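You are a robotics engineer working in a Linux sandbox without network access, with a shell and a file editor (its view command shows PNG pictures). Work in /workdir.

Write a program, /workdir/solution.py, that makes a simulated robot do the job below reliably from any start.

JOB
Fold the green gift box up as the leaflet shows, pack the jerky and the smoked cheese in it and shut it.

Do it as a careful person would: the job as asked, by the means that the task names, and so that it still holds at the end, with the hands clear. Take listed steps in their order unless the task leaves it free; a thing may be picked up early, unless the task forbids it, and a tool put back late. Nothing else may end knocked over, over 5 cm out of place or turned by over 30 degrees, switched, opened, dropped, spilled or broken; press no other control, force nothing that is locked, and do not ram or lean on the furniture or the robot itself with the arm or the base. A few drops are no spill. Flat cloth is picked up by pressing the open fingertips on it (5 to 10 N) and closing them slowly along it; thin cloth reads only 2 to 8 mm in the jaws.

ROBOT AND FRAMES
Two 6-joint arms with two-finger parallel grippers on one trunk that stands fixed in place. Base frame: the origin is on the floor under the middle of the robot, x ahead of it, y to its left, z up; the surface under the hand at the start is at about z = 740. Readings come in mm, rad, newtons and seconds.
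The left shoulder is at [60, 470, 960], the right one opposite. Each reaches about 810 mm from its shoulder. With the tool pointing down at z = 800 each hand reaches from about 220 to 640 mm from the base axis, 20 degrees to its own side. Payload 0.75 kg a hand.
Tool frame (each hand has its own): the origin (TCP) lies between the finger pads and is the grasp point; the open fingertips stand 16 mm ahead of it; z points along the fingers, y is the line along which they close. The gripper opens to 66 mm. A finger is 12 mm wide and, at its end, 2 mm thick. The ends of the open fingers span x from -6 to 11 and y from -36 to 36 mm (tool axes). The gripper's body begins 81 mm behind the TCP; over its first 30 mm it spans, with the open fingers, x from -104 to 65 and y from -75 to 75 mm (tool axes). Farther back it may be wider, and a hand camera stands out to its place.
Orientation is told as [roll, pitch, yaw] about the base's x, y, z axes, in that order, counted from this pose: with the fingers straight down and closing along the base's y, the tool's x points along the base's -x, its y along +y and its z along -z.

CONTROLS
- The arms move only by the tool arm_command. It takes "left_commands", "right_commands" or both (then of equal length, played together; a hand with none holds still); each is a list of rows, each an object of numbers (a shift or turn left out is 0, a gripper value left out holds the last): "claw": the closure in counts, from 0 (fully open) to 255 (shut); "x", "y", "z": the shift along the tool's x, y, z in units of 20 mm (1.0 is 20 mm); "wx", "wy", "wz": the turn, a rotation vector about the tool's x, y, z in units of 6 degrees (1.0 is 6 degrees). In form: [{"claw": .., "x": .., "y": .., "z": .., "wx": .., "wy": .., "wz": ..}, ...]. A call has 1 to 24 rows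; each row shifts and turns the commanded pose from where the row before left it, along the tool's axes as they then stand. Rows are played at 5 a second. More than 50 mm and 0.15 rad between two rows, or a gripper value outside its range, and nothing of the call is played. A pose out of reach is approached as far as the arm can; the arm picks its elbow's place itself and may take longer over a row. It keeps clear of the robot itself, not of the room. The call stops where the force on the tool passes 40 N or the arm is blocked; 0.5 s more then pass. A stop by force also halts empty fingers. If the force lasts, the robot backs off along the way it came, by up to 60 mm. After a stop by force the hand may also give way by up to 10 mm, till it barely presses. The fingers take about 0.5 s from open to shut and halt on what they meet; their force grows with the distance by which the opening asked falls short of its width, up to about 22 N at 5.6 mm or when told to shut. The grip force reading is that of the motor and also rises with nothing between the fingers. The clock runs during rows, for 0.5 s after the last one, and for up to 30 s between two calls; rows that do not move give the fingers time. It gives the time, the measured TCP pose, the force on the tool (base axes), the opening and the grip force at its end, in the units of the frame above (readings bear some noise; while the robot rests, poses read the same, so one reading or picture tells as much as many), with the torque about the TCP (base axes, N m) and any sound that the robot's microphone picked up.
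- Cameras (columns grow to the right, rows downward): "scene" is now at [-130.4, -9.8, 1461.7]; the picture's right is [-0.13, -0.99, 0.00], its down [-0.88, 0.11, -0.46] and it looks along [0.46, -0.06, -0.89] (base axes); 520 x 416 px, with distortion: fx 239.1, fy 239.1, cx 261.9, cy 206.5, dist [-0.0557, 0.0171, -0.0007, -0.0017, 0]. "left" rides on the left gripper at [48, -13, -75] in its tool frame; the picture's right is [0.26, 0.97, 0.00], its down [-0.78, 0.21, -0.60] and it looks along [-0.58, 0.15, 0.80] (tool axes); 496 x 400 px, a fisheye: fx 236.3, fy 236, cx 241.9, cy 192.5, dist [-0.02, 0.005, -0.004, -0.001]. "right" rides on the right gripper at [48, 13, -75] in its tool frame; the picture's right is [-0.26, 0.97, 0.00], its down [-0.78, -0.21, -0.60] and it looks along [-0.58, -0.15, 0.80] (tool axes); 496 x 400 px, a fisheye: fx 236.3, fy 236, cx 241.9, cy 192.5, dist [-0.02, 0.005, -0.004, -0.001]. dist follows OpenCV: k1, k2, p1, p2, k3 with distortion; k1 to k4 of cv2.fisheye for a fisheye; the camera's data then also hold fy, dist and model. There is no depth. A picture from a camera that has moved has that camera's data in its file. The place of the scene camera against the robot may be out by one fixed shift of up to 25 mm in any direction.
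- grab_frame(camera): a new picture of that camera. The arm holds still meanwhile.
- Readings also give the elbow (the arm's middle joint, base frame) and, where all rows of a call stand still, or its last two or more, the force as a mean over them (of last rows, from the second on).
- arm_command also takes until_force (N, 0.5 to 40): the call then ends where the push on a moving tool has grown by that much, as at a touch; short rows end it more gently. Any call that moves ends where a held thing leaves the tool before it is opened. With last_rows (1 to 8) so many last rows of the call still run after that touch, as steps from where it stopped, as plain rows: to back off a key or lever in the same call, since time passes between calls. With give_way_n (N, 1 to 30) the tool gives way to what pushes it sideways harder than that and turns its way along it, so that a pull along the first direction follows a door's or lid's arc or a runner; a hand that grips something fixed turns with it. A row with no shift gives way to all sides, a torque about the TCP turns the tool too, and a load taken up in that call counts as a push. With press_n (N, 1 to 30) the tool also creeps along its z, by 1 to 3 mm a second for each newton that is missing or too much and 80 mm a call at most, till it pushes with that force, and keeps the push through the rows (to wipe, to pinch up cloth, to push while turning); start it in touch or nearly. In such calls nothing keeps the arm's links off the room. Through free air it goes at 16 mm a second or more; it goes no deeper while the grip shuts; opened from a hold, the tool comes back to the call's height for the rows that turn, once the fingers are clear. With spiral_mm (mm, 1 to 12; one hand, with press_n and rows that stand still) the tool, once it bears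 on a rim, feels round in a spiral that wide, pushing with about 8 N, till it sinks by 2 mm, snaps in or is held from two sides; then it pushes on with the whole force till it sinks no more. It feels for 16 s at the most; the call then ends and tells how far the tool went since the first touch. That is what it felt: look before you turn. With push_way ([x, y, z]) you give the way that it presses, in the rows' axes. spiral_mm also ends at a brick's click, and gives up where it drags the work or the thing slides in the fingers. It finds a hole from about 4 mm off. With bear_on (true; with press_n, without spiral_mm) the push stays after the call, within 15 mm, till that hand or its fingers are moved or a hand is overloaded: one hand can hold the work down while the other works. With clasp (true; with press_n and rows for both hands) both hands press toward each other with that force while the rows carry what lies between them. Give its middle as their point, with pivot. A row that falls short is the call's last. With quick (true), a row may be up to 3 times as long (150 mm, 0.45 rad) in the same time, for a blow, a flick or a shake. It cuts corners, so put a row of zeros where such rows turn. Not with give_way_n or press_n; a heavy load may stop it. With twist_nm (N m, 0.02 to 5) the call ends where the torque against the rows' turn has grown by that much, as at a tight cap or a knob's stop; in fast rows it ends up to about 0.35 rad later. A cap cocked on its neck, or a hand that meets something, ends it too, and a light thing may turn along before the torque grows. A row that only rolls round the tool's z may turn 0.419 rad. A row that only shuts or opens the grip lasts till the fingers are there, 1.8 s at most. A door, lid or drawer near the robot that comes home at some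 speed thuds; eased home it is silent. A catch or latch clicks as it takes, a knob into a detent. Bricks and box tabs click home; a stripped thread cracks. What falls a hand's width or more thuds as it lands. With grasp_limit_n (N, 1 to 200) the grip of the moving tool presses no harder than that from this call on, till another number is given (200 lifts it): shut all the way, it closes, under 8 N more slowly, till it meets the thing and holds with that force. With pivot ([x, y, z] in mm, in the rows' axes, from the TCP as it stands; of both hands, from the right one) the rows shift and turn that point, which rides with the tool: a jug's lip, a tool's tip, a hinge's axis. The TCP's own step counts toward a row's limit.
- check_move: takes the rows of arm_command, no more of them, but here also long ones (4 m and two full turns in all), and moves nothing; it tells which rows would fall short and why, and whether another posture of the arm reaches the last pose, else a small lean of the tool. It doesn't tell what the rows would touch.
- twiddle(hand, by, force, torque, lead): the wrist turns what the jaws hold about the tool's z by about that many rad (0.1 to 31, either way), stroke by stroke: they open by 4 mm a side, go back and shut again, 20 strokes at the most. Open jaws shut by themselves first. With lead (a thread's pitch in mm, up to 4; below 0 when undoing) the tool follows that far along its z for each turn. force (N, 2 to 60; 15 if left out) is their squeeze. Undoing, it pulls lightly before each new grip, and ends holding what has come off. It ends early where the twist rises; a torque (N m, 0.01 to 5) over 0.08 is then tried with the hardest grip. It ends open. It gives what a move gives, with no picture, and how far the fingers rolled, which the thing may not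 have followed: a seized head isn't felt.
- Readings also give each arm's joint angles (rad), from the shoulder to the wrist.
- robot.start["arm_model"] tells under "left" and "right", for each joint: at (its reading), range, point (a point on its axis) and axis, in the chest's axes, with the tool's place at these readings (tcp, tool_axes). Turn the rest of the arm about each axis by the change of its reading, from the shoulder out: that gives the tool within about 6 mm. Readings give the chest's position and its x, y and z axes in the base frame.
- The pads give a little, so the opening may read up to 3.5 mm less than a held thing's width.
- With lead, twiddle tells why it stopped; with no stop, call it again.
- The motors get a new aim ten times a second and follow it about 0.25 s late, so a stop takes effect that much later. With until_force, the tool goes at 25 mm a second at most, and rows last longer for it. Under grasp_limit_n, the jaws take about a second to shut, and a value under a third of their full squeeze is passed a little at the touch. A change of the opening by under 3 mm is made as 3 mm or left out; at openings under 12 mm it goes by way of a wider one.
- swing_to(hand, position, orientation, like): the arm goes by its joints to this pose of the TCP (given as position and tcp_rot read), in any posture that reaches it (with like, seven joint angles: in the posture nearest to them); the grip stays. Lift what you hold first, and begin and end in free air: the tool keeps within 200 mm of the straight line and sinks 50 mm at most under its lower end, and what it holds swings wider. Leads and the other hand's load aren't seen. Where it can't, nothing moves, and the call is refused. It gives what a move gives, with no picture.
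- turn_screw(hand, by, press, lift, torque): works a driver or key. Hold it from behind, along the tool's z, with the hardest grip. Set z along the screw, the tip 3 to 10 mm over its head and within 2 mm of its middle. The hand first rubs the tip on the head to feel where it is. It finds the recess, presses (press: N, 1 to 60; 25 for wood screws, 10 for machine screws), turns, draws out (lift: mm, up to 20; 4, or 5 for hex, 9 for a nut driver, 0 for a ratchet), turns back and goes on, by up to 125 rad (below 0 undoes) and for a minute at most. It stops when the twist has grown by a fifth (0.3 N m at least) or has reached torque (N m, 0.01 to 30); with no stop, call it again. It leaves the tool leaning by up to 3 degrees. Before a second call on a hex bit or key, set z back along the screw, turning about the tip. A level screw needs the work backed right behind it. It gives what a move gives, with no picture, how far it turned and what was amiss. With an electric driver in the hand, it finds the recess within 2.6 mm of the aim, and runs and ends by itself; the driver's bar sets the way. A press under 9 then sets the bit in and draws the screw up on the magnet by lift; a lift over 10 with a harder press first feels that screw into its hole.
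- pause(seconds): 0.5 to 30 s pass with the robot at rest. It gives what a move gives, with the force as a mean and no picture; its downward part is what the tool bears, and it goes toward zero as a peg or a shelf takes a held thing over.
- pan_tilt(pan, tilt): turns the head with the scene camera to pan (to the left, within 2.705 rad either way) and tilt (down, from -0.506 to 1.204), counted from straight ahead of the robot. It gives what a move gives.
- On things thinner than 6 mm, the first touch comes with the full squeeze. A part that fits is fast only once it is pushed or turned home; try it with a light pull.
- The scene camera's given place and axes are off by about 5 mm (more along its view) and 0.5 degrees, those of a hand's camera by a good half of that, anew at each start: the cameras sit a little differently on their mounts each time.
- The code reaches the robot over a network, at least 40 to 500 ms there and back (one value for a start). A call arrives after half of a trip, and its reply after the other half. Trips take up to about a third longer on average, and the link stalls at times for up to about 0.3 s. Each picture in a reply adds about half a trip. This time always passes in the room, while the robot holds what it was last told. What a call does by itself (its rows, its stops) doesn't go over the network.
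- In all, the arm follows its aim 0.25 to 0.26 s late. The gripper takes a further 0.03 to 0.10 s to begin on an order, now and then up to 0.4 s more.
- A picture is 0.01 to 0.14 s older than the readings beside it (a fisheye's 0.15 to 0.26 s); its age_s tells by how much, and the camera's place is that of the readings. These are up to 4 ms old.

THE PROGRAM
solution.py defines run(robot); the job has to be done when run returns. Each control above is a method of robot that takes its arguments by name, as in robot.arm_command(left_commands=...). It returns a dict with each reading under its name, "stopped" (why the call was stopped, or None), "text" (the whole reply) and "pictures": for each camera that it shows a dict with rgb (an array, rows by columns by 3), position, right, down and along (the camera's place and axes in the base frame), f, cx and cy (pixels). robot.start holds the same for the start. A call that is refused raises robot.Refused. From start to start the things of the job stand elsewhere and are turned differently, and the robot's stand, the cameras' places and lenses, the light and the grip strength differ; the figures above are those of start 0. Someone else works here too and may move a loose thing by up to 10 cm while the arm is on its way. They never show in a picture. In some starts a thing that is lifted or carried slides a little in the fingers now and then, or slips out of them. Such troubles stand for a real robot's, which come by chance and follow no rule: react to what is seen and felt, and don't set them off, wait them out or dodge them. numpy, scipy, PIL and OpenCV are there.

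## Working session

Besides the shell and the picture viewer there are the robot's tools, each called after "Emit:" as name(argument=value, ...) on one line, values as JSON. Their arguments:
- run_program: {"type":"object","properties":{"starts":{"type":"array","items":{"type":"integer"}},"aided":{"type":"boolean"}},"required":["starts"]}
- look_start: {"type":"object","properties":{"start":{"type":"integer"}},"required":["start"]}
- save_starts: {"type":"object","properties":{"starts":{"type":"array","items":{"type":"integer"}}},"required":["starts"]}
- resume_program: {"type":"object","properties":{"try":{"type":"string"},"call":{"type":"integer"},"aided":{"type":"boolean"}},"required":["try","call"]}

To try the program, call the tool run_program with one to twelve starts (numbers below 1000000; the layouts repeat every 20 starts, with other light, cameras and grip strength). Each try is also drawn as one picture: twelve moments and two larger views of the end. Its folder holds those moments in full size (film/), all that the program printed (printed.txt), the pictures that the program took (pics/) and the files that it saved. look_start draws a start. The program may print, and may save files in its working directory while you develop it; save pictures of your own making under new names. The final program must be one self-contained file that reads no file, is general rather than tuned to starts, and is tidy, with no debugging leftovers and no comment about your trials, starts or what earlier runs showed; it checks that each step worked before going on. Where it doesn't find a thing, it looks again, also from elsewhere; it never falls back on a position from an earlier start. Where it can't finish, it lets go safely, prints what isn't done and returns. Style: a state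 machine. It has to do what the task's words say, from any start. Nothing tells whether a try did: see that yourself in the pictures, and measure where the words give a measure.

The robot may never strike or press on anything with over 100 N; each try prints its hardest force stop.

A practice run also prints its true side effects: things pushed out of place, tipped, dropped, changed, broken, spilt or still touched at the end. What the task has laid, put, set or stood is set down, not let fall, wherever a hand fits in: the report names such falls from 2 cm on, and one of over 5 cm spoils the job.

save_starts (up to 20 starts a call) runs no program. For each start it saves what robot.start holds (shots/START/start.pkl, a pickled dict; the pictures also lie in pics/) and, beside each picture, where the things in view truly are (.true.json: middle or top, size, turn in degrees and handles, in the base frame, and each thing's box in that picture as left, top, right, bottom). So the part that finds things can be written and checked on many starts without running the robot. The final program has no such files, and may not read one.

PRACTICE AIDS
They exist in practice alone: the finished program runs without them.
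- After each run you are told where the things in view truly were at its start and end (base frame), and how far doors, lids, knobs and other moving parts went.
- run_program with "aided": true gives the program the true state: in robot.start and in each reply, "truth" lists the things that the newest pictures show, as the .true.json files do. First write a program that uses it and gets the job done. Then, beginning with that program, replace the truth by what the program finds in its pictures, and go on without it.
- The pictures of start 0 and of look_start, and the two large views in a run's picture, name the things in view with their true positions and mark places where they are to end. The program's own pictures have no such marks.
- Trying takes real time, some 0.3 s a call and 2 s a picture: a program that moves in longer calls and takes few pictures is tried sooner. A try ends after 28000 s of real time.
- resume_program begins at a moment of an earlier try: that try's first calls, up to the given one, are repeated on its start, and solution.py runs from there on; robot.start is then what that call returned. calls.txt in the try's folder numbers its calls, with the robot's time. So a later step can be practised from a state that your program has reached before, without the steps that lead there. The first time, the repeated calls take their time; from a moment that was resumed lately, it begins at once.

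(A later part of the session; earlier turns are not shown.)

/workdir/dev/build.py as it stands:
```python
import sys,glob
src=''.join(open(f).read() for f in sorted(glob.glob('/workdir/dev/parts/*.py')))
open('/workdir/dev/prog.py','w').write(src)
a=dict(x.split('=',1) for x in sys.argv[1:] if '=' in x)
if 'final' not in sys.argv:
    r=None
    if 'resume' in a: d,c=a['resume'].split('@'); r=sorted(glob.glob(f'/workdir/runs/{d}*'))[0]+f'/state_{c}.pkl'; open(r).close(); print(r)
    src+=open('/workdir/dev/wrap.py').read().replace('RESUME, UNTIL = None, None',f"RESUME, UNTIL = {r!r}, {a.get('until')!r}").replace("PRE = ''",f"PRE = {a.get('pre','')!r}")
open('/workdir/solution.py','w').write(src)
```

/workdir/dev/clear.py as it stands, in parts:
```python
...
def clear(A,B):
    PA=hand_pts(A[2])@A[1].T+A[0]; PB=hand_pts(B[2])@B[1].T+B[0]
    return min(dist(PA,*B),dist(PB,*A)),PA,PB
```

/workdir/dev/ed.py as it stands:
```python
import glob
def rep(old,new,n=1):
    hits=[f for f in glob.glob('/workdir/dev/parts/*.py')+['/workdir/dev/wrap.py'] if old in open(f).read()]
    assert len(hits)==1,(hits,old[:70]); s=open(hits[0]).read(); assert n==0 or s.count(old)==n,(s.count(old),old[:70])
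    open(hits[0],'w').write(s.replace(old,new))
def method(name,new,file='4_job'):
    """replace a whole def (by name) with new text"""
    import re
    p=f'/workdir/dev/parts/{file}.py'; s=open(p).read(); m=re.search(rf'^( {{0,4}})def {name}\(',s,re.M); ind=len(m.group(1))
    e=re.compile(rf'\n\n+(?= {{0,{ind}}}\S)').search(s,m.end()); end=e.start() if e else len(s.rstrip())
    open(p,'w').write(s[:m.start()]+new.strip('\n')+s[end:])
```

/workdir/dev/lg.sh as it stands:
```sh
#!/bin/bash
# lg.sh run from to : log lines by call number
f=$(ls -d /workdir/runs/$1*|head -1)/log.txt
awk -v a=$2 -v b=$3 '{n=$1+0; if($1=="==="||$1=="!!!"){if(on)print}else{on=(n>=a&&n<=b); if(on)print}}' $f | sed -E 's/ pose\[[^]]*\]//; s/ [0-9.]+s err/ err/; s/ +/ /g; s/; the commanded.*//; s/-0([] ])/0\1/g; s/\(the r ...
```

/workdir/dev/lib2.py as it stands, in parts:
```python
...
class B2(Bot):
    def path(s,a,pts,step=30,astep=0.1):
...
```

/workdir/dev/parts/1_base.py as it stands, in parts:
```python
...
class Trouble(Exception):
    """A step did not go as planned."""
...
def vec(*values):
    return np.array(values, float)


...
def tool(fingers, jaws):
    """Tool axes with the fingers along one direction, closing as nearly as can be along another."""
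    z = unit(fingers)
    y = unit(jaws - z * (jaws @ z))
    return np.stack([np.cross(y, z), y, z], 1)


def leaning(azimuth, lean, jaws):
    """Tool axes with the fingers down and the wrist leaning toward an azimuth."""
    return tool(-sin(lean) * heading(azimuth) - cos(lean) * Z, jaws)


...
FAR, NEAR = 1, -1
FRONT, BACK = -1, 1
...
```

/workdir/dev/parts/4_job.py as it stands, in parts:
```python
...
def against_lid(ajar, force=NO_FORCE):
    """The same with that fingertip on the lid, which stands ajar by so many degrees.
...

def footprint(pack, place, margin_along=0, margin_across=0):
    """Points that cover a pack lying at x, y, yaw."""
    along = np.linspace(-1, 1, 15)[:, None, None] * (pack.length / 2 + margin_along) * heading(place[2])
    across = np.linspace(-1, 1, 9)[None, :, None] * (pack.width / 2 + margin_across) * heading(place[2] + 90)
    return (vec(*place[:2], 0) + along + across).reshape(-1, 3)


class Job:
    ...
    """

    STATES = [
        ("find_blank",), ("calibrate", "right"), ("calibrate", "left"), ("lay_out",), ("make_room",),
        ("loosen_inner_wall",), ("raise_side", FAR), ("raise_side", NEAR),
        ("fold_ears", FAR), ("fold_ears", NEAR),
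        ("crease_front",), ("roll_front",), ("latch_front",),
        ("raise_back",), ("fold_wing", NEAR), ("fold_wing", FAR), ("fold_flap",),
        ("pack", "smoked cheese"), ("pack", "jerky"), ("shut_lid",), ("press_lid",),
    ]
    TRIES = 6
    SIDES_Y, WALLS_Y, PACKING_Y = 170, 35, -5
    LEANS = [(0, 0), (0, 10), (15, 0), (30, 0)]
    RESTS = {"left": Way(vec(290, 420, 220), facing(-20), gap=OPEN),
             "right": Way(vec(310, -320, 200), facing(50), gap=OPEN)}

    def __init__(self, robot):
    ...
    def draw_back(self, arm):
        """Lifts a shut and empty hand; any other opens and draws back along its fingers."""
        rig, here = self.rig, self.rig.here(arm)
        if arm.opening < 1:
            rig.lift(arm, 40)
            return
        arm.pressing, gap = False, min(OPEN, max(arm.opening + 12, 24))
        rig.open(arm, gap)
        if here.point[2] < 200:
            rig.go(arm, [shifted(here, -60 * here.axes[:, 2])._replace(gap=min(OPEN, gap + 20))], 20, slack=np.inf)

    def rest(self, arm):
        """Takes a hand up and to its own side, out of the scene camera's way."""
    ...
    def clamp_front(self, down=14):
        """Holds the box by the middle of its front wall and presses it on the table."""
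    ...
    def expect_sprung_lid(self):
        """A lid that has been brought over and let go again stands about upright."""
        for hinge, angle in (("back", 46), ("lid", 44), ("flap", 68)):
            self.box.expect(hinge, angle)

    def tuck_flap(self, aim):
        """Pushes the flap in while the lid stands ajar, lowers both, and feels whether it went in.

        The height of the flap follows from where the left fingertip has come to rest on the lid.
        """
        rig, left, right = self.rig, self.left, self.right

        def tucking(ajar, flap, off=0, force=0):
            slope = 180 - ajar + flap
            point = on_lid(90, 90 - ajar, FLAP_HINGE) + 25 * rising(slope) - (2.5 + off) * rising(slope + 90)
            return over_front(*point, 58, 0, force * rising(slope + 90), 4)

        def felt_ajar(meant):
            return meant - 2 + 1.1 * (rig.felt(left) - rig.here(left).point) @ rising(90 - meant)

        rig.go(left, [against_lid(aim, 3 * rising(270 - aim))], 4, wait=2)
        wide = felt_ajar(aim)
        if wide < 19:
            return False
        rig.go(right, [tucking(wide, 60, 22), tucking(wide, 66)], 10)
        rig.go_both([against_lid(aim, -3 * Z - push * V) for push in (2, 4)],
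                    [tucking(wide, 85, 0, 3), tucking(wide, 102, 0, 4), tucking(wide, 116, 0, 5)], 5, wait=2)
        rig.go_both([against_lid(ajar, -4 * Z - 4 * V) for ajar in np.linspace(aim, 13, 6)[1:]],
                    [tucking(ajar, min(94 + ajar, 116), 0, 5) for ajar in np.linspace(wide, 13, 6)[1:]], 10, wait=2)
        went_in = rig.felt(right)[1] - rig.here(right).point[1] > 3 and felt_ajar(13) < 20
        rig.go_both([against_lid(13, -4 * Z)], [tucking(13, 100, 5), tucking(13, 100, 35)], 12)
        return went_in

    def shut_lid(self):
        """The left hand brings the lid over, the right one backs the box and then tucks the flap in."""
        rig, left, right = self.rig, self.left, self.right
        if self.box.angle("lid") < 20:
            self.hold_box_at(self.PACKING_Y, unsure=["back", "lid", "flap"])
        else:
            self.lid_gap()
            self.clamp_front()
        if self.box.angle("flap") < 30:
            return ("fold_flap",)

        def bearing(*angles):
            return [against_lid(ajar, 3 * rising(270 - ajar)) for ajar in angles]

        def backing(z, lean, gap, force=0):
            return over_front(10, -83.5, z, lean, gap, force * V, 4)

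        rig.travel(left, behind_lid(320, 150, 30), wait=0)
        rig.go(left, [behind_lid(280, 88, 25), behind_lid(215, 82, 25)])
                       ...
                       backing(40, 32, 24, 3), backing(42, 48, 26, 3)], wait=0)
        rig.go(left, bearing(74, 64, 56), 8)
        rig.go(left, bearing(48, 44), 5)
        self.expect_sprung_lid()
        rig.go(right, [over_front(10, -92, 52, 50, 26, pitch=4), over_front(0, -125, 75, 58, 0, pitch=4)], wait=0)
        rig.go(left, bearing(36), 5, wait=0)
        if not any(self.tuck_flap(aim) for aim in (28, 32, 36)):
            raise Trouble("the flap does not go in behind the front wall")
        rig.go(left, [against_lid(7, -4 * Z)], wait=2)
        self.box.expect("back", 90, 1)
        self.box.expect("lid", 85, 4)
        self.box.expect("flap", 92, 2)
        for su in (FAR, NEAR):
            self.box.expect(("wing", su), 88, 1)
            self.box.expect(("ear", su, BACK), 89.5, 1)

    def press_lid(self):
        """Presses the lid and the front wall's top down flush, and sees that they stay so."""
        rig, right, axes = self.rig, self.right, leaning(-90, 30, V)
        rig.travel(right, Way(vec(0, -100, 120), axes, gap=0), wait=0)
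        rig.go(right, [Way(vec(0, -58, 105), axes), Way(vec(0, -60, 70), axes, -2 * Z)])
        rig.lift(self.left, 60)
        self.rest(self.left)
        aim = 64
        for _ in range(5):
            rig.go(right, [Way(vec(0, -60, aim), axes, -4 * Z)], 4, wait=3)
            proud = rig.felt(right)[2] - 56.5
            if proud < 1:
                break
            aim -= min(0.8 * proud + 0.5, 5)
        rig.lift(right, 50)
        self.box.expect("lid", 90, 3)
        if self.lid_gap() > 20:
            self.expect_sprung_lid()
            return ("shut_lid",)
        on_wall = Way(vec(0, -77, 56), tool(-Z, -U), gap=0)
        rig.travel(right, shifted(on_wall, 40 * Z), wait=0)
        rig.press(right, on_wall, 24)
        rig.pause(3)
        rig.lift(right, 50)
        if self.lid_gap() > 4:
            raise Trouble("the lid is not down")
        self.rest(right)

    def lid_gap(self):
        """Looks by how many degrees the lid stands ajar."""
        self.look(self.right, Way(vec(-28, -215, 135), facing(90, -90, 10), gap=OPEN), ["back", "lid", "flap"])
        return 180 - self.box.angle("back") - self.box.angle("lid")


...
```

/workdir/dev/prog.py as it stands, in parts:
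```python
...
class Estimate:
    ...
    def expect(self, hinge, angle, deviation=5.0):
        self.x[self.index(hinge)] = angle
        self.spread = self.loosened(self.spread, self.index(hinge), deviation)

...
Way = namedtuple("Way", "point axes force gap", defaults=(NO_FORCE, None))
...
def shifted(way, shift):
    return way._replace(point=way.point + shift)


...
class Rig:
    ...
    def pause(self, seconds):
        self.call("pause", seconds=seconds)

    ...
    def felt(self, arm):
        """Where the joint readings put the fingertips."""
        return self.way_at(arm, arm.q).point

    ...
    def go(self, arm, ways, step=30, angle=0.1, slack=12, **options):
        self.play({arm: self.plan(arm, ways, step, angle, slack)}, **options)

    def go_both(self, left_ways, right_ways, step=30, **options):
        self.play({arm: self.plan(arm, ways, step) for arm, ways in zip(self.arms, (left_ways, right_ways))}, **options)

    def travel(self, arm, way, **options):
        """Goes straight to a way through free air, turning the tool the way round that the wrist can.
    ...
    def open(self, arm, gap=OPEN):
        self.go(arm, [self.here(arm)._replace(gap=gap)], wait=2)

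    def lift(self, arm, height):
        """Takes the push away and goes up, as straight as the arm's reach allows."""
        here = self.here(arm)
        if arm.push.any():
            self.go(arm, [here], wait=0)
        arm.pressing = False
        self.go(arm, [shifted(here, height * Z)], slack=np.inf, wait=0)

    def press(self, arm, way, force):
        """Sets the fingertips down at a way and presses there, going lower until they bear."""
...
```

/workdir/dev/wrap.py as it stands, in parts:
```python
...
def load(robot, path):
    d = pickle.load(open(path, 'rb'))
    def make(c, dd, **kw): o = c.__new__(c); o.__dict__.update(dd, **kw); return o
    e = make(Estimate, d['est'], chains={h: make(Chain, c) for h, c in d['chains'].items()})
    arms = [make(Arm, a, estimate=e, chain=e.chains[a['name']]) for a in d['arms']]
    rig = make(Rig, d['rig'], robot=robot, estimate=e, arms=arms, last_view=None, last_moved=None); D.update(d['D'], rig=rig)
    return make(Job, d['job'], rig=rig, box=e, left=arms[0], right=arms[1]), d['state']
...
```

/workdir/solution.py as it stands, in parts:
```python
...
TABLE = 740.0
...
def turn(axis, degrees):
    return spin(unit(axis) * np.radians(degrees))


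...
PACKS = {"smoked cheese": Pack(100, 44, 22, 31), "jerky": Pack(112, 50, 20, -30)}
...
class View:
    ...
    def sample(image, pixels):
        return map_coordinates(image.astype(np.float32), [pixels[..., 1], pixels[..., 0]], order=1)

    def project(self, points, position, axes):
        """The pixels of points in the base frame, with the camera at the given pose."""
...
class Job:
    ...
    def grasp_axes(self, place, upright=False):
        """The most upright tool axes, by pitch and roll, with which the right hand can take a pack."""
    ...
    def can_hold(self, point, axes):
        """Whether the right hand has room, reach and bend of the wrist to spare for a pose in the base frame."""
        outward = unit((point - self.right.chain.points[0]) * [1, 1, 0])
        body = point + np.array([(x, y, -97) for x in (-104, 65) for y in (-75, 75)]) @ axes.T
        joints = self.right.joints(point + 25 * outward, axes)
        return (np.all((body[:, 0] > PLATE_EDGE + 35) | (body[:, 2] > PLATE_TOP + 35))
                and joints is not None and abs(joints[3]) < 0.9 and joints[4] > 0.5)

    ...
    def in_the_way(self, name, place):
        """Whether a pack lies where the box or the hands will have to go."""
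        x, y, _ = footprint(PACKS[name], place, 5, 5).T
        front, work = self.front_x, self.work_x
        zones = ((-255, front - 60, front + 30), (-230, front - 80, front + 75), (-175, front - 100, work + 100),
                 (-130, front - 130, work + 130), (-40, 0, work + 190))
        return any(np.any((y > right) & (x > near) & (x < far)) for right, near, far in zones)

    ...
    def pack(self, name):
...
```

```bash
cd /workdir; python3 - <<'E'
import sys; sys.path.insert(0,'dev')
from ed import *
rep('''        rig.go_both([against_lid(ajar, -4 * Z - 4 * V) for ajar in np.linspace(aim, 13, 6)[1:]],
                    [tucking(ajar, min(94 + ajar, 116), 0, 5) for ajar in np.linspace(wide, 13, 6)[1:]], 10, wait=2)
        went_in = rig.felt(right)[1] - rig.here(right).point[1] > 3 and felt_ajar(13) < 20
        rig.go_both([against_lid(13, -4 * Z)], [tucking(13, 100, 5), tucking(13, 100, 35)], 12)
        return went_in
''','''        rig.go_both([against_lid(ajar, -4 * Z - 4 * V) for ajar in np.linspace(aim, 10, 7)[1:]],
                    [tucking(ajar, min(94 + ajar, 116), 0, 5) for ajar in np.linspace(wide, 10, 7)[1:]], 10, wait=2)
        went_in = rig.felt(right)[1] - rig.here(right).point[1] > 3 and felt_ajar(10) < 18
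        rig.go_both([against_lid(10, -4 * Z)], [tucking(12, 100, 5), tucking(13, 100, 35)], 12)
        if not went_in:
            return False
        rig.go(left, [against_lid(7, -4 * Z)], wait=2)
        return self.lid_gives_way()

    def lid_gives_way(self):
        """Sets the right fingertips on the lid's front, and takes them off again if the flap props it up."""
        rig, right = self.rig, self.right
        rig.travel(right, on_top_of_lid(-100, 120), wait=0)
        rig.go(right, [on_top_of_lid(-58, 110), on_top_of_lid(-60, 80, 2)], wait=2)
        if rig.felt(right)[2] < 88:
            return True
        rig.go(right, [on_top_of_lid(-58, 115), on_top_of_lid(-115, 120)], wait=0)
        return False

    def push_lid_home(self):
        """Goes on down with the right fingertips until the lid is flush."""
        rig, right, aim = self.rig, self.right, 64
        for _ in range(5):
            rig.go(right, [on_top_of_lid(-60, aim, 4)], 4, wait=3)
            proud = rig.felt(right)[2] - 56.5
            if not 1 < proud < 16:
                break
            aim -= min(0.8 * proud + 0.5, 5)
        rig.lift(right, 50)
        for hinge, angle, deviation in (("back", 90, 1), ("lid", 90, 3), ("flap", 92, 2)):
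            self.box.expect(hinge, angle, deviation)
        for su in (FAR, NEAR):
            self.box.expect(("wing", su), 88, 1)
            self.box.expect(("ear", su, BACK), 89.5, 1)
''')
rep('''        else:
            self.lid_gap()
            self.clamp_front()
        if self.box.angle("flap") < 30:
''','''        elif self.lid_gap() > 20:
            self.clamp_front()
        else:
            return
        if self.box.angle("flap") < 30:
''')
rep('''        rig.go(left, [against_lid(7, -4 * Z)], wait=2)
        self.box.expect("back", 90, 1)
        self.box.expect("lid", 85, 4)
        self.box.expect("flap", 92, 2)
        for su in (FAR, NEAR):
            self.box.expect(("wing", su), 88, 1)
            self.box.expect(("ear", su, BACK), 89.5, 1)
''','''        rig.go(right, [on_top_of_lid(-60, 70, 2)])
        rig.lift(left, 60)
        self.rest(left)
        self.push_lid_home()
''')
method('press_lid','''
    def press_lid(self):
        """Presses the lid and the front wall's top down flush, and sees that they stay so."""
        rig, right = self.rig, self.right
        gap = self.lid_gap()
        if gap > 20 or (gap > 4 and not self.lid_gives_way()):
            self.expect_sprung_lid()
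            return ("shut_lid",)
        if gap > 4:
            self.push_lid_home()
        on_wall = Way(vec(0, -77, 56), tool(-Z, -U), gap=0)
        rig.travel(right, shifted(on_wall, 40 * Z), wait=0)
        rig.press(right, on_wall, 24)
        rig.pause(3)
        rig.lift(right, 50)
        if self.lid_gap() > 4:
            raise Trouble("the lid is not down")
        self.rest(right)
''')
rep('''def footprint(pack''','''def on_top_of_lid(v, z, down=0):
    """A way for the shut right hand over the front of the lowered lid."""
    return Way(vec(0, v, z), leaning(-90, 30, V), -down * Z, 0)


def footprint(pack''')
rep('''        """Lifts a shut and empty hand; any other opens and draws back along its fingers."""
        rig, here = self.rig, self.rig.here(arm)
        if arm.opening < 1:
            rig.lift(arm, 40)
            return
''','''        """Opens a hand that holds something and draws it back along its fingers; a shut one rises clear."""
        rig, here = self.rig, self.rig.here(arm)
        if arm.opening < 1:
            arm.pressing = False
            rig.go(arm, [here, shifted(here, -30 * here.axes[:, 2])], slack=np.inf, wait=0)
            rig.lift(arm, 70)
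            return
''')
E
dev/lg.sh 065_start51 470 560 200 | head -80; grep -n "PACK" runs/065_start51/log.txt | head -12
```

```text
470 close_look:1587 r[490 -180 74] e[-2 0 -1] F[-11 -8 1] o66 box[362 -1 1 0 0]
472 PACK right smoked cheese 0.80 [ 540. -142. 24.] err[ 6. -2.] 0
!!! TROUBLE there is no bare spot for the smoked cheese
473 draw_back:949 r[490 -179 74] e[-2 0 -1] F[-8 -7 0] o66 box[362 -1 1 0 0]
474 draw_back:951 r[490 -179 135] e[-2 0 0] F[0 0 -5] o66 box[362 -1 1 0 0]
475 let_go:938 box[362 -1 1 0 0]
476 rest:959 r[311 -319 199] e[1 1 -1] F[6 5 0] o66 box[362 -1 1 0 0]
477 draw_back:949 l[-78 422 216] e[-1 1 -4] F[-1 0 0] o66 box[-8 -1 1 0 0]
478 let_go:938 box[-8 -1 1 0 0]
479 rest:959 l[290 420 220] e[0 0 0] F[7 0 2] o66 box[362 -1 1 0 0]
=== pack ('smoked cheese',) call 479 t=935
480 look:966 r[-2 -114 130] e[-2 1 0] F[-8 -9 0] o66 box[-8 -1 1 0 0]
482 LOOK right True n190 s0.94 err[7.4 0.6 0.3] B=29~1/31 Fl=55~1/69 RBe=94~3/90
482 PACK right smoked cheese 0.00 [361.4 -64.4 60. ] err[-172.6 75.6] 36
482 PACK right jerky 0.00 [299.4 -66.4 147. ] err[-142.6 201.6] -52
483 rest:959 r[310 -317 201] e[0 3 1] F[5 4 2] o66 box[362 -1 1 0 0]
484 PACK scene smoked cheese 0.43 [ 548. -140. 24.] err[14. 0.] 0
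485 rest:959 r[309 -319 201] e[-1 1 1] F[5 5 1] o66 box[362 -1 1 0 0]
487 close_look:1587 r[489 -181 73] e[-1 -2 -2] F[-10 -8 1] o66 box[362 -1 1 0 0]
489 PACK right smoked cheese 0.79 [ 544. -140. 24.] err[10. 0.] 0
!!! TROUBLE there is no bare spot for the smoked cheese
490 draw_back:949 r[489 -180 74] e[-1 -1 -1] F[-11 -7 1] o66 box[362 -1 1 0 0]
491 draw_back:951 r[490 -179 134] e[0 0 -1] F[0 0 -5] o66 box[362 -1 1 0 0]
492 let_go:938 box[362 -1 1 0 0]
493 rest:959 r[312 -321 197] e[2 -1 -3] F[6 5 0] o66 box[362 -1 1 0 0]
494 draw_back:949 l[-80 420 218] e[-2 0 -2] F[1 1 0] o66 box[-7 -1 1 0 0]
495 let_go:938 box[-7 -1 1 0 0]
496 rest:959 l[290 421 219] e[0 1 -1] F[1 0 4] o66 box[362 -1 1 0 0]
=== pack ('smoked cheese',) call 496 t=964
497 look:966 r[-3 -114 131] e[-3 1 1] F[-8 -9 0] o66 box[-7 -1 1 0 0]
499 LOOK right True n194 s0.96 err[7.1 0.6 0.2] B=28~1/31 Fl=55~1/69 RBe=95~3/90
499 PACK right smoked cheese 0.00 [387.1 -70.4 39. ] err[-146.9 69.6] 15
499 PACK right jerky 0.00 [303.1 -56.4 168. ] err[-138.9 211.6] -31
500 rest:959 r[311 -318 198] e[1 2 -2] F[6 6 0] o66 box[362 -1 1 0 0]
501 PACK scene smoked cheese 0.44 [ 550. -140. 21.] err[16. 0.] -3
502 rest:959 r[310 -320 199] e[0 0 -1] F[6 5 0] o66 box[362 -1 1 0 0]
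504 close_look:1587 r[491 -180 75] e[-1 -1 0] F[-10 -8 0] o66 box[362 -1 1 0 0]
506 PACK right smoked cheese 0.80 [ 542. -142. 24.] err[ 8. -2.] 0
!!! TROUBLE there is no bare spot for the smoked cheese
507 draw_back:949 r[491 -180 75] e[0 0 0] F[-10 -9 1] o66 box[362 -1 1 0 0]
508 draw_back:951 r[491 -179 133] e[-1 0 -2] F[1 0 -5] o66 box[362 -1 1 0 0]
509 let_go:938 box[362 -1 1 0 0]
510 rest:959 r[310 -321 199] e[0 -1 -1] F[6 5 0] o66 box[362 -1 1 0 0]
511 draw_back:949 l[-79 422 217] e[-2 2 -3] F[-1 0 1] o66 box[-7 -1 1 0 0]
512 let_go:938 box[-7 -1 1 0 0]
513 rest:959 l[290 420 220] e[0 0 0] F[6 -2 2] o66 box[362 -1 1 0 0]
=== pack ('smoked cheese',) call 513 t=993
514 look:966 r[-4 -115 129] e[-4 0 -1] F[-7 -9 -1] o66 box[-7 -1 1 0 0]
516 LOOK right True n180 s0.90 err[7.4 0.7 0.3] B=28~1/31 Fl=55~1/69 RBe=95~3/90
516 PACK right smoked cheese 0.00 [369.4 -70.3 42. ] err[-164.6 69.7] 18
516 PACK right jerky 0.00 [417.4 -70.3 18. ] err[-24.6 197.7] -1
517 rest:959 r[311 -320 199] e[1 0 -1] F[6 5 0] o66 box[362 -1 1 0 0]
518 PACK scene smoked cheese 0.43 [ 548. -140. 24.] err[14. 0.] 0
519 rest:959 r[309 -321 199] e[-1 -1 -1] F[6 4 -2] o66 box[362 -1 1 0 0]
521 close_look:1587 r[489 -181 74] e[-1 -2 -1] F[-11 -8 1] o66 box[362 -1 1 0 0]
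523 PACK right smoked cheese 0.80 [ 540. -142. 24.] err[ 6. -2.] 0
!!! TROUBLE there is no bare spot for the smoked cheese
524 draw_back:949 r[490 -180 75] e[0 -1 0] F[-9 -7 2] o66 box[362 -1 1 0 0]
525 draw_back:951 r[491 -179 135] e[1 1 0] F[1 -1 -6] o66 box[362 -1 1 0 0]
526 let_go:938 box[362 -1 1 0 0]
527 rest:959 r[311 -319 198] e[1 1 -2] F[6 5 1] o66 box[362 -1 1 0 0]
528 draw_back:949 l[-79 421 219] e[-2 1 -1] F[2 0 0] o66 box[-7 -1 1 0 0]
529 let_go:938 box[-7 -1 1 0 0]
530 rest:959 l[290 420 220] e[0 0 0] F[2 1 4] o66 box[362 -1 1 0 0]
=== pack ('smoked cheese',) call 530 t=1022
531 look:966 r[1 -117 129] e[1 -2 -1] F[-7 -10 -1] o66 box[-7 -1 1 0 0]
533 LOOK right True n191 s0.93 err[7.3 0.8 0.3] B=28~1/31 Lid=2~1/-1 Fl=55~1/69 RBe=95~3/90
533 PACK right smoked cheese 0.00 [367.3 -64.2 54. ] err[-166.7 75.8] 30
533 PACK right jerky 0.00 [301.3 -70.2 147. ] err[-140.7 197.8] -52
534 rest:959 r[311 -318 197] e[1 2 -3] F[6 4 1] o66 box[362 -1 1 0 0]
535 PACK scene smoked cheese 0.43 [ 550. -140. 21.] err[16. 0.] -3
536 rest:959 r[309 -320 198] e[-1 0 -2] F[5 4 0] o66 box[362 -1 1 0 0]
538 close_look:1587 r[491 -182 75] e[-1 -3 0] F[-9 -9 1] o66 box[362 -1 1 0 0]
540 PACK right smoked cheese 0.80 [ 540. -142. 24.] err[ 6. -2.] 0
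!!! TROUBLE there is no bare spot for the smoked cheese
541 draw_back:949 r[492 -181 75] e[0 -2 0] F[-11 -8 0] o66 box[362 -1 1 0 0]
542 draw_back:951 r[492 -179 136] e[0 0 1] F[0 0 -6] o66 box[362 -1 1 0 0]
543 let_go:938 box[362 -1 1 0 0]
544 rest:959 r[311 -319 197] e[1 1 -3] F[5 5 0] o66 box[362 -1 1 0 0]
545 draw_back:949 l[-78 421 218] e[-1 0 -2] F[-1 1 0] o66 box[-7 -1 1 0 0]
76: 92 PACK scene smoked cheese 0.40 [ 550. -140.   21.] err[16.  0.] -3
78: 94 PACK scene jerky 0.76 [ 398. -184.   18.] err[ 8. -2.] -1
81: 99 PACK right jerky 0.84 [ 398. -182.   18.] err[8. 0.] -1
259:291 PACK scene smoked cheese 0.41 [ 550. -140.   21.] err[16.  0.] -3
261:293 PACK scene jerky 0.73 [ 452. -272.   18.] err[10. -4.] -1
403:448 PACK right smoked cheese 0.00 [373.4 -70.7  42. ] err[-160.6   69.3] 18
404:448 PACK right jerky 0.00 [301.4 -48.7  39. ] err[-140.6  219.3] 20
406:450 PACK scene smoked cheese 0.43 [ 550. -140.   21.] err[16.  0.] -3
409:455 PACK right smoked cheese 0.80 [ 540. -142.   24.] err[ 6. -2.] 0
421:465 PACK right smoked cheese 0.00 [349.8 -64.2  75. ] err[-184.2   75.8] 51
422:465 PACK right jerky 0.00 [299.8 -54.2  18. ] err[-142.2  213.8] -1
424:467 PACK scene smoked cheese 0.43 [ 550. -140.   21.] err[16.  0.] -3
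```

```bash
cd /workdir; ls runs/065_start51/pics | tail -5; cat dev/tv.py; python3 - <<'E'
import pickle,sys
import numpy as np, cv2
d=pickle.load(open('runs/065_start51/look_452.pkl','rb')) if __import__('os').path.exists('runs/065_start51/look_452.pkl') else pickle.load(open('runs/065_start51/look_450.pkl','rb'))
print(d['cam'],d['where']); print({k:(v.get('centre'),v.get('yaw'),v.get('size')) for k,v in d['T'].items() if 'centre' in v})
cv2.imwrite('v.png',cv2.resize(d['pic']['rgb'][:,:,::-1],None,fx=2,fy=2,interpolation=cv2.INTER_CUBIC))
E
```

```text
588_scene.png
590_scene.json
590_scene.png
593_right.json
593_right.png
import sys,time; sys.path.insert(0,'/workdir/dev')
from lk import *
TN = {'front': 'front wall', 'top': 'wall top', 'inner': 'inner wall', 'back': 'back wall', 'lid': 'lid', 'flap': 'lid flap'}
for su,n in ((1,'right'),(-1,'left')):
    TN['side',su]=n+' side'; TN['wing',su]=n+' lid wing'
    for sv,m in ((-1,'front'),(1,'back')): TN['ear',su,sv]=f'{n} {m} ear'
def test(run,n,unsure=None,pre=None,show=(),**kw):
    e,v,d=load(run,n); u=d['unsure'] if unsure is None else unsure
    if pre: pre(e)
    b=d['T']['green gift box']; tb=vec(*b['centre'][:2],b['yaw']); e0=e.pose-tb; t=time.time(); ok=e.observe(v,u,**kw); t=time.time()-t
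    f=e.fit(v,e.x,e.spread,e.x,0.05)
    print(run,n,d['where'],ok,f'n{f.matched} s{f.share:.2f} {t:.1f}s',e0,'->',e.pose-tb,*[f"{h}={e.angle(h):.0f}~{e.doubt(h):.0f}/{d['T']['green gift box '+TN[h]]['now']:.0f}" for h in [*u,*show]])
    return e,v,d
def truth_x(e,d,x=None):
    x=e.x.copy() if x is None else x.copy()
    for h in HINGES:
        t=d['T'].get('green gift box '+TN[h])
        if t: x[e.index(h)]=t['now']
    return x
scene set_aside:1652
{'green gift box': ([362.0, -1.0, 741.0], 0.0, [173.0, 163.0, 3.0]), 'jerky': ([442.0, -268.0, 750.0], 19.0, [112.0, 50.0, 20.0]), 'smoked cheese': ([534.0, -140.0, 751.0], 24.0, [100.0, 44.0, 22.0]), 'green gift box left side': ([275.0, -1.0, 768.0], None, None), 'green gift box left back ear': ([304.0, 77.0, 768.0], None, None), 'green gift box back wall': ([362.0, 104.0, 755.0], None, None), 'green gift box left front ear': ([304.0, -79.0, 768.0], None, None), 'green gift box front wall': ([362.0, -83.0, 768.0], None, None), 'green gift box wall top': ([362.0, -79.0, 795.0], None, None), 'green gift box left lid wing': ([278.0, 184.0, 828.0], None, None), 'green gift box inner wall': ([362.0, -75.0, 769.0], None, None), 'green gift box right side': ([449.0, -1.0, 768.0], None, None), 'green gift box lid': ([362.0, 192.0, 808.0], None, None), 'green gift box right back ear': ([419.0, 77.0, 768.0], None, None), 'green gift box right front ear': ([420.0, -79.0, 768.0], None, None), 'green gift box lid flap': ([362.0, 254.0, 869.0], None, None), 'green gift box right lid wing': ([444.0, 184.0, 828.0], None, None), 'breaker points': ([433.0, -463.0, 748.0], -90.0, [14.0, 28.0, 17.0]), 'condenser': ([508.0, -463.0, 748.0], -90.0, [16.0, 24.0, 17.0]), 'breaker plate': ([459.0, -560.0, 749.0], -90.0, [82.0, 74.0, 18.0]), 'gift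 box leaflet': ([679.0, 200.0, 873.0], -87.0, [420.0, 193.0, 265.0])}
```

View /workdir/v.png

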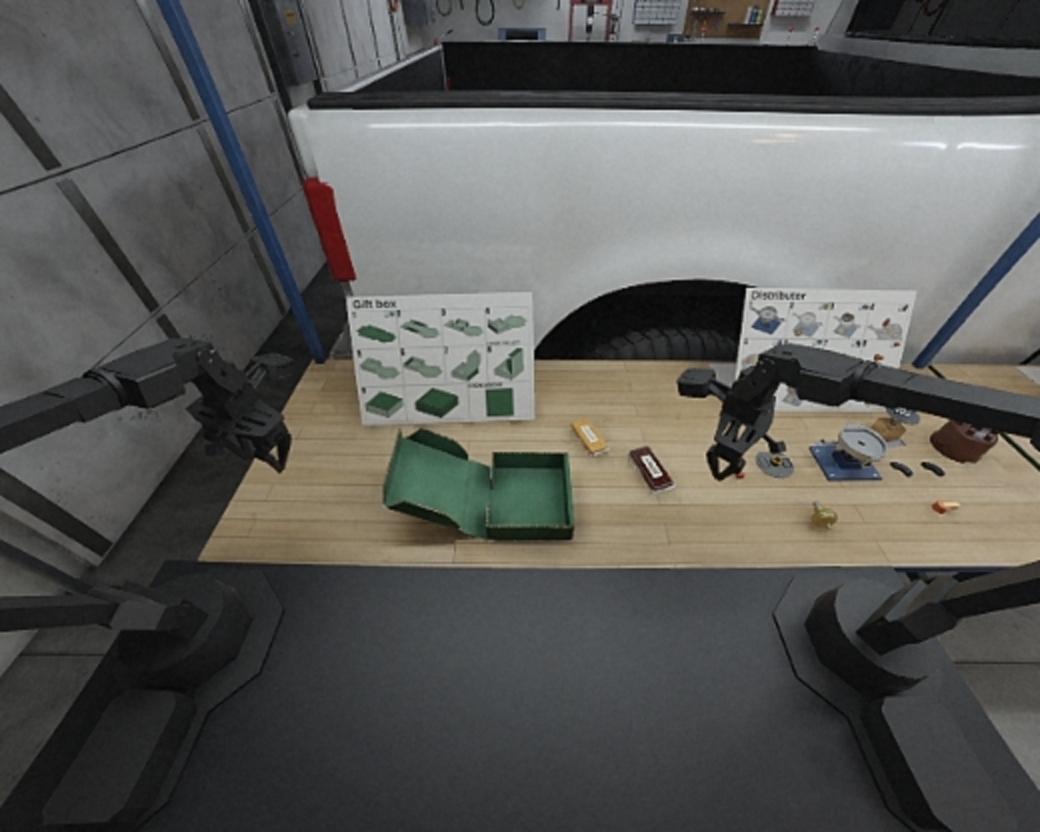

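```bash
cd /workdir; cat dev/lk.py | head -30; sed -n 80,130p dev/wrap.py; ls runs/065_start51/state_* | tr '\n' ' '
```

```text
import sys,pickle,glob; sys.path.insert(0,'/workdir/dev')
from prog import *
np.set_printoptions(precision=1,suppress=True,linewidth=220)
def load(run,n):
    d=pickle.load(open(sorted(glob.glob(f'/workdir/runs/{run}*'))[0]+f'/look_{int(n):03d}.pkl','rb'))
    def make(c,dd): o=c.__new__(c); o.__dict__.update(dd); return o
    e=make(Estimate,dict(x=d['x'].copy(),spread=d['P'].copy(),mounts=d['mounts'],chains={h:make(Chain,c) for h,c in d['chains'].items()}))
    return e,e.view(d['cam'],d['pic'],d['q']),d
def overlay(e,v,d,x=None,sc=1.5,flip=True):
    x=e.x if x is None else x
    im=cv2.resize((255*(d['pic']['rgb'][...,::-1]/255.)**0.75).astype(np.uint8),None,fx=sc,fy=sc,interpolation=cv2.INTER_CUBIC)
    o=e.outline(v,x)
    for p in v.edges: cv2.circle(im,tuple(np.round((p+.5)*sc-.5).astype(int).tolist()),0,(255,0,0),-1)
    for p in o.pixels: cv2.circle(im,tuple(np.round((p+.5)*sc-.5).astype(int).tolist()),1,(0,0,255),-1)
    return im[::-1,::-1].copy() if flip and d['cam']!='scene' else im
if __name__=='__main__':
    ims=[]
    for a in sys.argv[1:]:
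        r,n=a.split('@'); e,v,d=load(r,n); ok=e.observe(v,d['unsure']); print(a,d['where'],ok,e.pose,e.x[e.FOLDS].round())
        im=cv2.resize(overlay(e,v,d),(620,500),interpolation=cv2.INTER_AREA); cv2.putText(im,a,(5,20),0,.6,(0,0,255),2); ims.append(im)
    c=min(len(ims),2) if len(ims)==4 else min(len(ims),3)
    while len(ims)%c: ims.append(ims[0]*0)
    cv2.imwrite('/workdir/v.png',np.vstack([np.hstack(ims[i:i+c]) for i in range(0,len(ims),c)]))
    e = job.box
    d = dict(state=state, D={k: v for k, v in D.items() if k != 'rig'}, job={k: v for k, v in job.__dict__.items() if k not in ('rig', 'box', 'left', 'right')},
             est={k: v for k, v in e.__dict__.items() if k != 'chains'}, chains={h: c.__dict__ for h, c in e.chains.items()},
             rig={k: v for k, v in job.rig.__dict__.items() if k not in ('robot', 'estimate', 'arms', 'last_view', 'last_moved')},
             arms=[{k: v for k, v in a.__dict__.items() if k not in ('estimate', 'chain')} for a in job.rig.arms])
    pickle.dump(d, open(f"state_{D['n']}.pkl", 'wb'))
def load(robot, path):
    d = pickle.load(open(path, 'rb'))
    def make(c, dd, **kw): o = c.__new__(c); o.__dict__.update(dd, **kw); return o
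    e = make(Estimate, d['est'], chains={h: make(Chain, c) for h, c in d['chains'].items()})
    arms = [make(Arm, a, estimate=e, chain=e.chains[a['name']]) for a in d['arms']]
    rig = make(Rig, d['rig'], robot=robot, estimate=e, arms=arms, last_view=None, last_moved=None); D.update(d['D'], rig=rig)
    return make(Job, d['job'], rig=rig, box=e, left=arms[0], right=arms[1]), d['state']
class Enough(BaseException): pass
def wrap(name):
    f = getattr(Job, name)
    def g(self, *a):
        save(self, (name, *a)); LOG(f"=== {name} {a} call {D['n']} t={D['clock']:.0f}")
        if UNTIL == name: raise Enough
        try: return f(self, *a)
        except Trouble as t: LOG('!!! TROUBLE', t); print('@', D['n'], end=' '); raise
    setattr(Job, name, g)
for _n in {s[0] for s in Job.STATES}: wrap(_n)
def run(robot):
    try:
        if RESUME: job, state = load(robot, RESUME); exec(PRE); job.run(state)
        else: Job(robot).run()
    except Enough: print('enough')
    except Exception: print(traceback.format_exc()[-700:]); LOG(traceback.format_exc())
    LOG('=== END', D['n'], D['clock'], ' '.join(f'{SN[h]}={tang(h):.0f}' for h in HINGES if tang(h) is not None))
runs/065_start51/state_0.pkl runs/065_start51/state_110.pkl runs/065_start51/state_130.pkl runs/065_start51/state_173.pkl runs/065_start51/state_217.pkl runs/065_start51/state_260.pkl runs/065_start51/state_27.pkl runs/065_start51/state_288.pkl runs/065_start51/state_328.pkl runs/065_start51/state_335.pkl runs/065_start51/state_354.pkl runs/065_start51/state_379.pkl runs/065_start51/state_398.pkl runs/065_start51/state_424.pkl runs/065_start51/state_445.pkl runs/065_start51/state_462.pkl runs/065_start51/state_479.pkl runs/065_start51/state_496.pkl runs/065_start51/state_5.pkl runs/065_start51/state_513.pkl runs/065_start51/state_530.pkl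 runs/065_start51/state_55.pkl runs/065_start51/state_90.pkl 
```

```bash
cd /workdir; python3 dev/build.py >/dev/null; cat > dev/spots.py <<'E'
import sys; sys.path.insert(0,'/workdir/dev'); sys.path.insert(0,'/workdir')
import lk, solution as S
from solution import *
job,state=S.load(None,'/workdir/runs/065_start51/state_445.pkl'); self=job
e,view,d=lk.load('065_start51',452)
name='smoked cheese'; pack=PACKS[name]; place=vec(540,-142,24)
axes=job.grasp_axes(place); print(axes.round(2), job.work_x, job.front_x)
bare, camera = view.woody & (view.light > -0.4) & (view.yellow < 0.14), self.box.camera(view, self.box.x)[:2]
yaw = np.degrees(np.arctan2(axes[0, 1], -axes[1, 1])); print(yaw)
for twist in (0,45,-45):
  print('twist',twist)
  for x in range(520,284,-15):
    row=''
    for y in range(-130,-431,-15):
        spot=vec(x,y,yaw+twist); points = footprint(pack, spot, 12, 30)
        off = (points - vec(*place[:2], 0)) @ turn(Z, place[2])
        own = np.all(np.abs(off[:, :2]) < vec(pack.length, pack.width) / 2 + 16, 1)
        free = own | (view.sample(bare, view.project(points + TABLE * Z, *camera)) > 0.5)
        turned = turn(Z, spot[2] - yaw) @ axes
        row+=('f' if not free.all() else '.')+('w' if self.in_the_way(name, spot + [0, 8, 0]) else '.')+('h' if not self.can_hold(vec(*spot[:2], TABLE + 7), turned) else '.')+('u' if self.grasp_axes(spot, upright=True) is None else '.')+' '
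    print(x,row)
cv2.imwrite('/workdir/v.png',cv2.resize((bare*255).astype(np.uint8)[170:300,130:450],None,fx=3,fy=3,interpolation=cv2.INTER_NEAREST))
E
python3 dev/spots.py
```

```text
[[-0.9 -0.4  0.2]
 [-0.4  0.9  0.1]
 [-0.3  0.  -1. ]] 368.0 340
-156.00000000000003
twist 0
520 fw.. .w.. .w.. fw.. f... f... f... f... f... f... f... f... f... f... .... f... f... f... f... f... f... 
505 fw.. .w.. .w.. fw.. fw.. f... f... f... f... f... f... f... f... f... f... f.h. f.h. f.h. f.h. f.h. f.h. 
490 fw.. fw.. .w.. .w.. fw.. f... f... f... f... f... f... f... f.h. f.h. f.h. f.h. f.h. f.h. f.h. f.h. f.h. 
475 fw.. fw.. .w.. .w.. fw.. fw.. fw.. fw.. f... f.h. f.h. f.h. f.h. f.h. f.h. f.h. f.h. f.h. f.h. f.h. f.h. 
460 fw.. fw.. fw.. .w.. fw.. fw.. fw.. fw.. f.h. f.h. f.h. f.h. f.h. f.h. f.h. f.h. f.h. f.h. f.h. f.h. f.h. 
445 fw.. fw.. fw.. .w.. fw.. fw.. fwh. fwh. fwh. f.h. f.h. f.h. f.h. f.h. f.h. f.h. f.h. f.h. f.h. f.h. f.h. 
430 fw.. fw.. fw.. .w.. .w.. fwh. fwh. fwh. fwh. fwh. f.h. f.h. f.h. f.h. f.h. f.h. f.h. f.h. f.h. f.h. f.h. 
415 fw.. fw.. fw.. .w.. .wh. fwh. fwh. fwh. fwh. fwh. f.h. f.h. f.h. f.h. f.h. f.h. f.h. f.h. f.h. f.h. f.h. 
400 fw.. fw.. fw.. .wh. .wh. .wh. fwh. fwh. fwh. fwh. f.h. f.h. f.h. f.h. f.h. f.h. f.h. f.h. f.h. f.h. f.h. 
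385 fw.. fw.. fw.. .wh. .wh. .wh. fwh. fwh. fwh. fwh. fwh. f.h. f.h. f.h. f.h. f.h. f.h. f.h. f.h. f.h. f.h. 
370 fw.. fw.. fwh. .wh. .wh. .wh. .wh. fwh. fwh. fwh. fwh. f.h. f.h. f.h. f.h. f.h. f.h. f.h. f.h. f.h. f.h. 
355 fw.. fwh. fwh. .wh. .wh. .wh. .wh. fwh. fwh. fwh. fwh. fwh. f.h. f.h. f.h. ..h. ..h. ..h. f.h. f.h. ..h. 
340 fw.. fwh. fwh. .wh. .wh. .wh. .wh. fwh. fwh. fwh. fwh. fwh. f.h. ..h. ..h. ..h. ..h. ..h. ..h. ..h. ..h. 
325 fwh. fwh. fwh. .wh. .wh. .wh. .wh. .wh. fwh. fwh. fwh. .wh. .wh. ..h. ..h. ..h. ..h. ..h. ..hu ..hu ..hu 
310 fwh. fwh. fwh. .wh. .wh. .wh. .wh. .wh. .wh. .wh. .wh. .wh. .wh. ..h. ..h. ..hu ..hu ..hu ..hu ..hu ..hu 
295 fwh. fwh. fwh. fwh. fwh. fwh. fwh. fwh. fwh. fwh. fwh. fwh. fwh. f.hu f.hu f.hu f.hu f.hu f.hu f.hu f.hu 
twist 45
520 fw.. fw.. f... .... f... f... f... f... f... f... f... f... f... f... f... f... f... f... f... f... f... 
505 fw.. fw.. fw.. fw.. fw.. f... f... f... f... f... f... f... f... f... f... f... f... f... f... f... f... 
490 fw.. fw.. fw.. fw.. fw.. f... f... f... f... f... f... f... f... f... f... f... f... f... f... f... f... 
475 fw.. fw.. fw.. fw.. fw.. fw.. fw.. fw.. f... f... f... f... f... f... f... f... f... f... f... f... f... 
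460 fw.. fw.. fw.. fw.. fw.. fw.. fw.. fw.. f... f... f... f... f... f... f... f... f... f... f... f... f... 
445 fw.. fw.. fw.. fw.. fw.. fw.. fw.. fw.. f... f... f... f... f... f... f... f... f... f... f... f... f... 
430 fw.. fw.. fw.. fw.. fw.. fw.. fw.. fw.. fw.. fw.. f... f... f... f... f... f... f... f... f... f... f... 
415 fw.. fw.. fw.. .w.. fw.. fw.. fw.. fw.. fw.. fw.. fw.. fw.. f... f... f... f... f... f... f... f... f... 
400 fw.. fw.. fw.. .w.. fw.. fw.. fwh. fwh. fwh. fwh. fwh. fwh. f.h. f.h. f.h. f.h. f.h. f.h. f... f... f... 
385 fw.. fw.. fw.. .w.. fwh. fwh. fwh. fwh. fwh. fwh. fwh. fwh. f.h. f.h. f.h. f.h. f.h. ..h. f.h. f.h. f... 
370 fw.. fw.. fwh. .wh. .wh. fwh. fwh. fwh. fwh. fwh. fwh. fwh. fwh. f.h. f.h. f.h. ..h. ..h. ..h. ..h. ..h. 
355 fw.. fwh. fwh. .wh. .wh. .wh. .wh. fwh. fwh. fwh. fwh. fwh. fwh. f.h. f.h. f.h. ..h. ..h. ..h. ..h. ..h. 
340 fwh. fwh. fwh. .wh. .wh. .wh. .wh. .wh. .wh. fwh. fwh. fwh. fwh. f.h. f.h. f.h. ..h. ..h. ..h. ..h. ..h. 
325 fwh. fwh. fwh. .wh. .wh. .wh. .wh. .wh. .wh. .wh. .wh. .wh. fwh. ..h. ..h. ..h. ..h. ..h. ..hu ..hu ..hu 
310 fwh. fwh. fwh. .wh. .wh. .wh. .wh. .wh. .wh. .wh. .wh. .wh. .wh. ..h. ..h. ..hu ..hu ..hu ..hu ..hu ..hu 
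295 fwh. fwh. fwh. fwh. fwh. fwh. fwh. fwh. fwh. .wh. .wh. fwh. fwh. f.hu f.hu ..hu f.hu ..hu f.hu f.hu f.hu 
twist -45
520 fw.. fw.. fw.. .w.. fw.. f... f... f... f... f... f... f... f... f... f... f... f... f... f... f... f... 
505 fw.. fw.. fw.. .w.. fw.. fw.. fw.. f... f... f... f... f... f... f... f... f... f... f... f... f... f... 
490 fw.. fw.. fw.. .w.. fw.. fw.. fw.. f... f... f... f... f... f... f... f... f... f... f... f... f... f.h. 
475 fw.. fw.. fw.. fw.. fw.. fw.. fw.. f... f... f... f... f... f... f... f... f... f... f... f.h. f.h. f.h. 
460 fw.. fw.. fw.. fw.. fw.. fw.. fw.. fw.. fw.. fw.. f... f... f... f... f... f... f.h. f.h. f.h. f.h. f.h. 
445 fw.. fw.. fw.. fw.. fw.. fw.. fw.. fw.. fw.. fw.. fw.. f... f... f... f... f.h. f.h. f.h. f.h. f.h. f.h. 
430 fw.. fw.. fw.. fw.. fw.. fw.. fw.. fw.. fw.. fw.. fw.. f... f... f... f.h. f.h. f.h. f.h. f.h. f.h. f.h. 
415 fw.. fw.. fw.. .w.. fw.. fw.. fw.. fw.. fw.. fw.. fw.. fw.. f... f.h. f.h. f.h. f.h. f.h. f.h. f.h. f.h. 
400 fw.. fw.. fw.. .w.. fw.. fw.. fw.. fw.. fw.. fw.. fw.. fw.. f.h. f.h. f.h. f.h. f.h. f.h. f.h. f.h. f.h. 
385 fw.. fw.. fw.. .w.. fw.. fw.. fw.. fw.. fw.. fw.. fw.. fwh. f.h. f.h. f.h. f.h. f.h. f.h. f.h. f.h. f.h. 
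370 fw.. fw.. fw.. .w.. fw.. fw.. fw.. fw.. fw.. fw.. fw.. fwh. f.h. f.h. f.h. f.h. ..h. ..h. ..h. f.h. f.h. 
355 fw.. fw.. fw.. .w.. .w.. fw.. fw.. fw.. fw.. fw.. fwh. fwh. f.h. f.h. f.h. ..h. ..h. ..h. ..h. ..h. ..h. 
340 fw.. fw.. fw.. .w.. .w.. .w.. .w.. .w.. fw.. fw.. fwh. fwh. f.h. f.h. f.h. ..h. ..h. ..h. ..h. ..h. ..h. 
325 fw.. fw.. .w.. .w.. .w.. .w.. .w.. .w.. .w.. .wh. .wh. fwh. f.h. f.h. ..h. ..h. ..h. ..h. ..hu ..hu ..hu 
310 fw.. fw.. .w.. .w.. .w.. .w.. .w.. .w.. .w.. .wh. .wh. .wh. ..h. ..h. ..h. ..hu ..hu ..hu ..hu ..hu ..hu 
295 fwh. fwh. fwh. fwh. fwh. fwh. fwh. fwh. fwh. fwh. fwh. fwh. f.h. f.hu f.hu f.hu f.hu f.hu f.hu f.hu f.hu 
```

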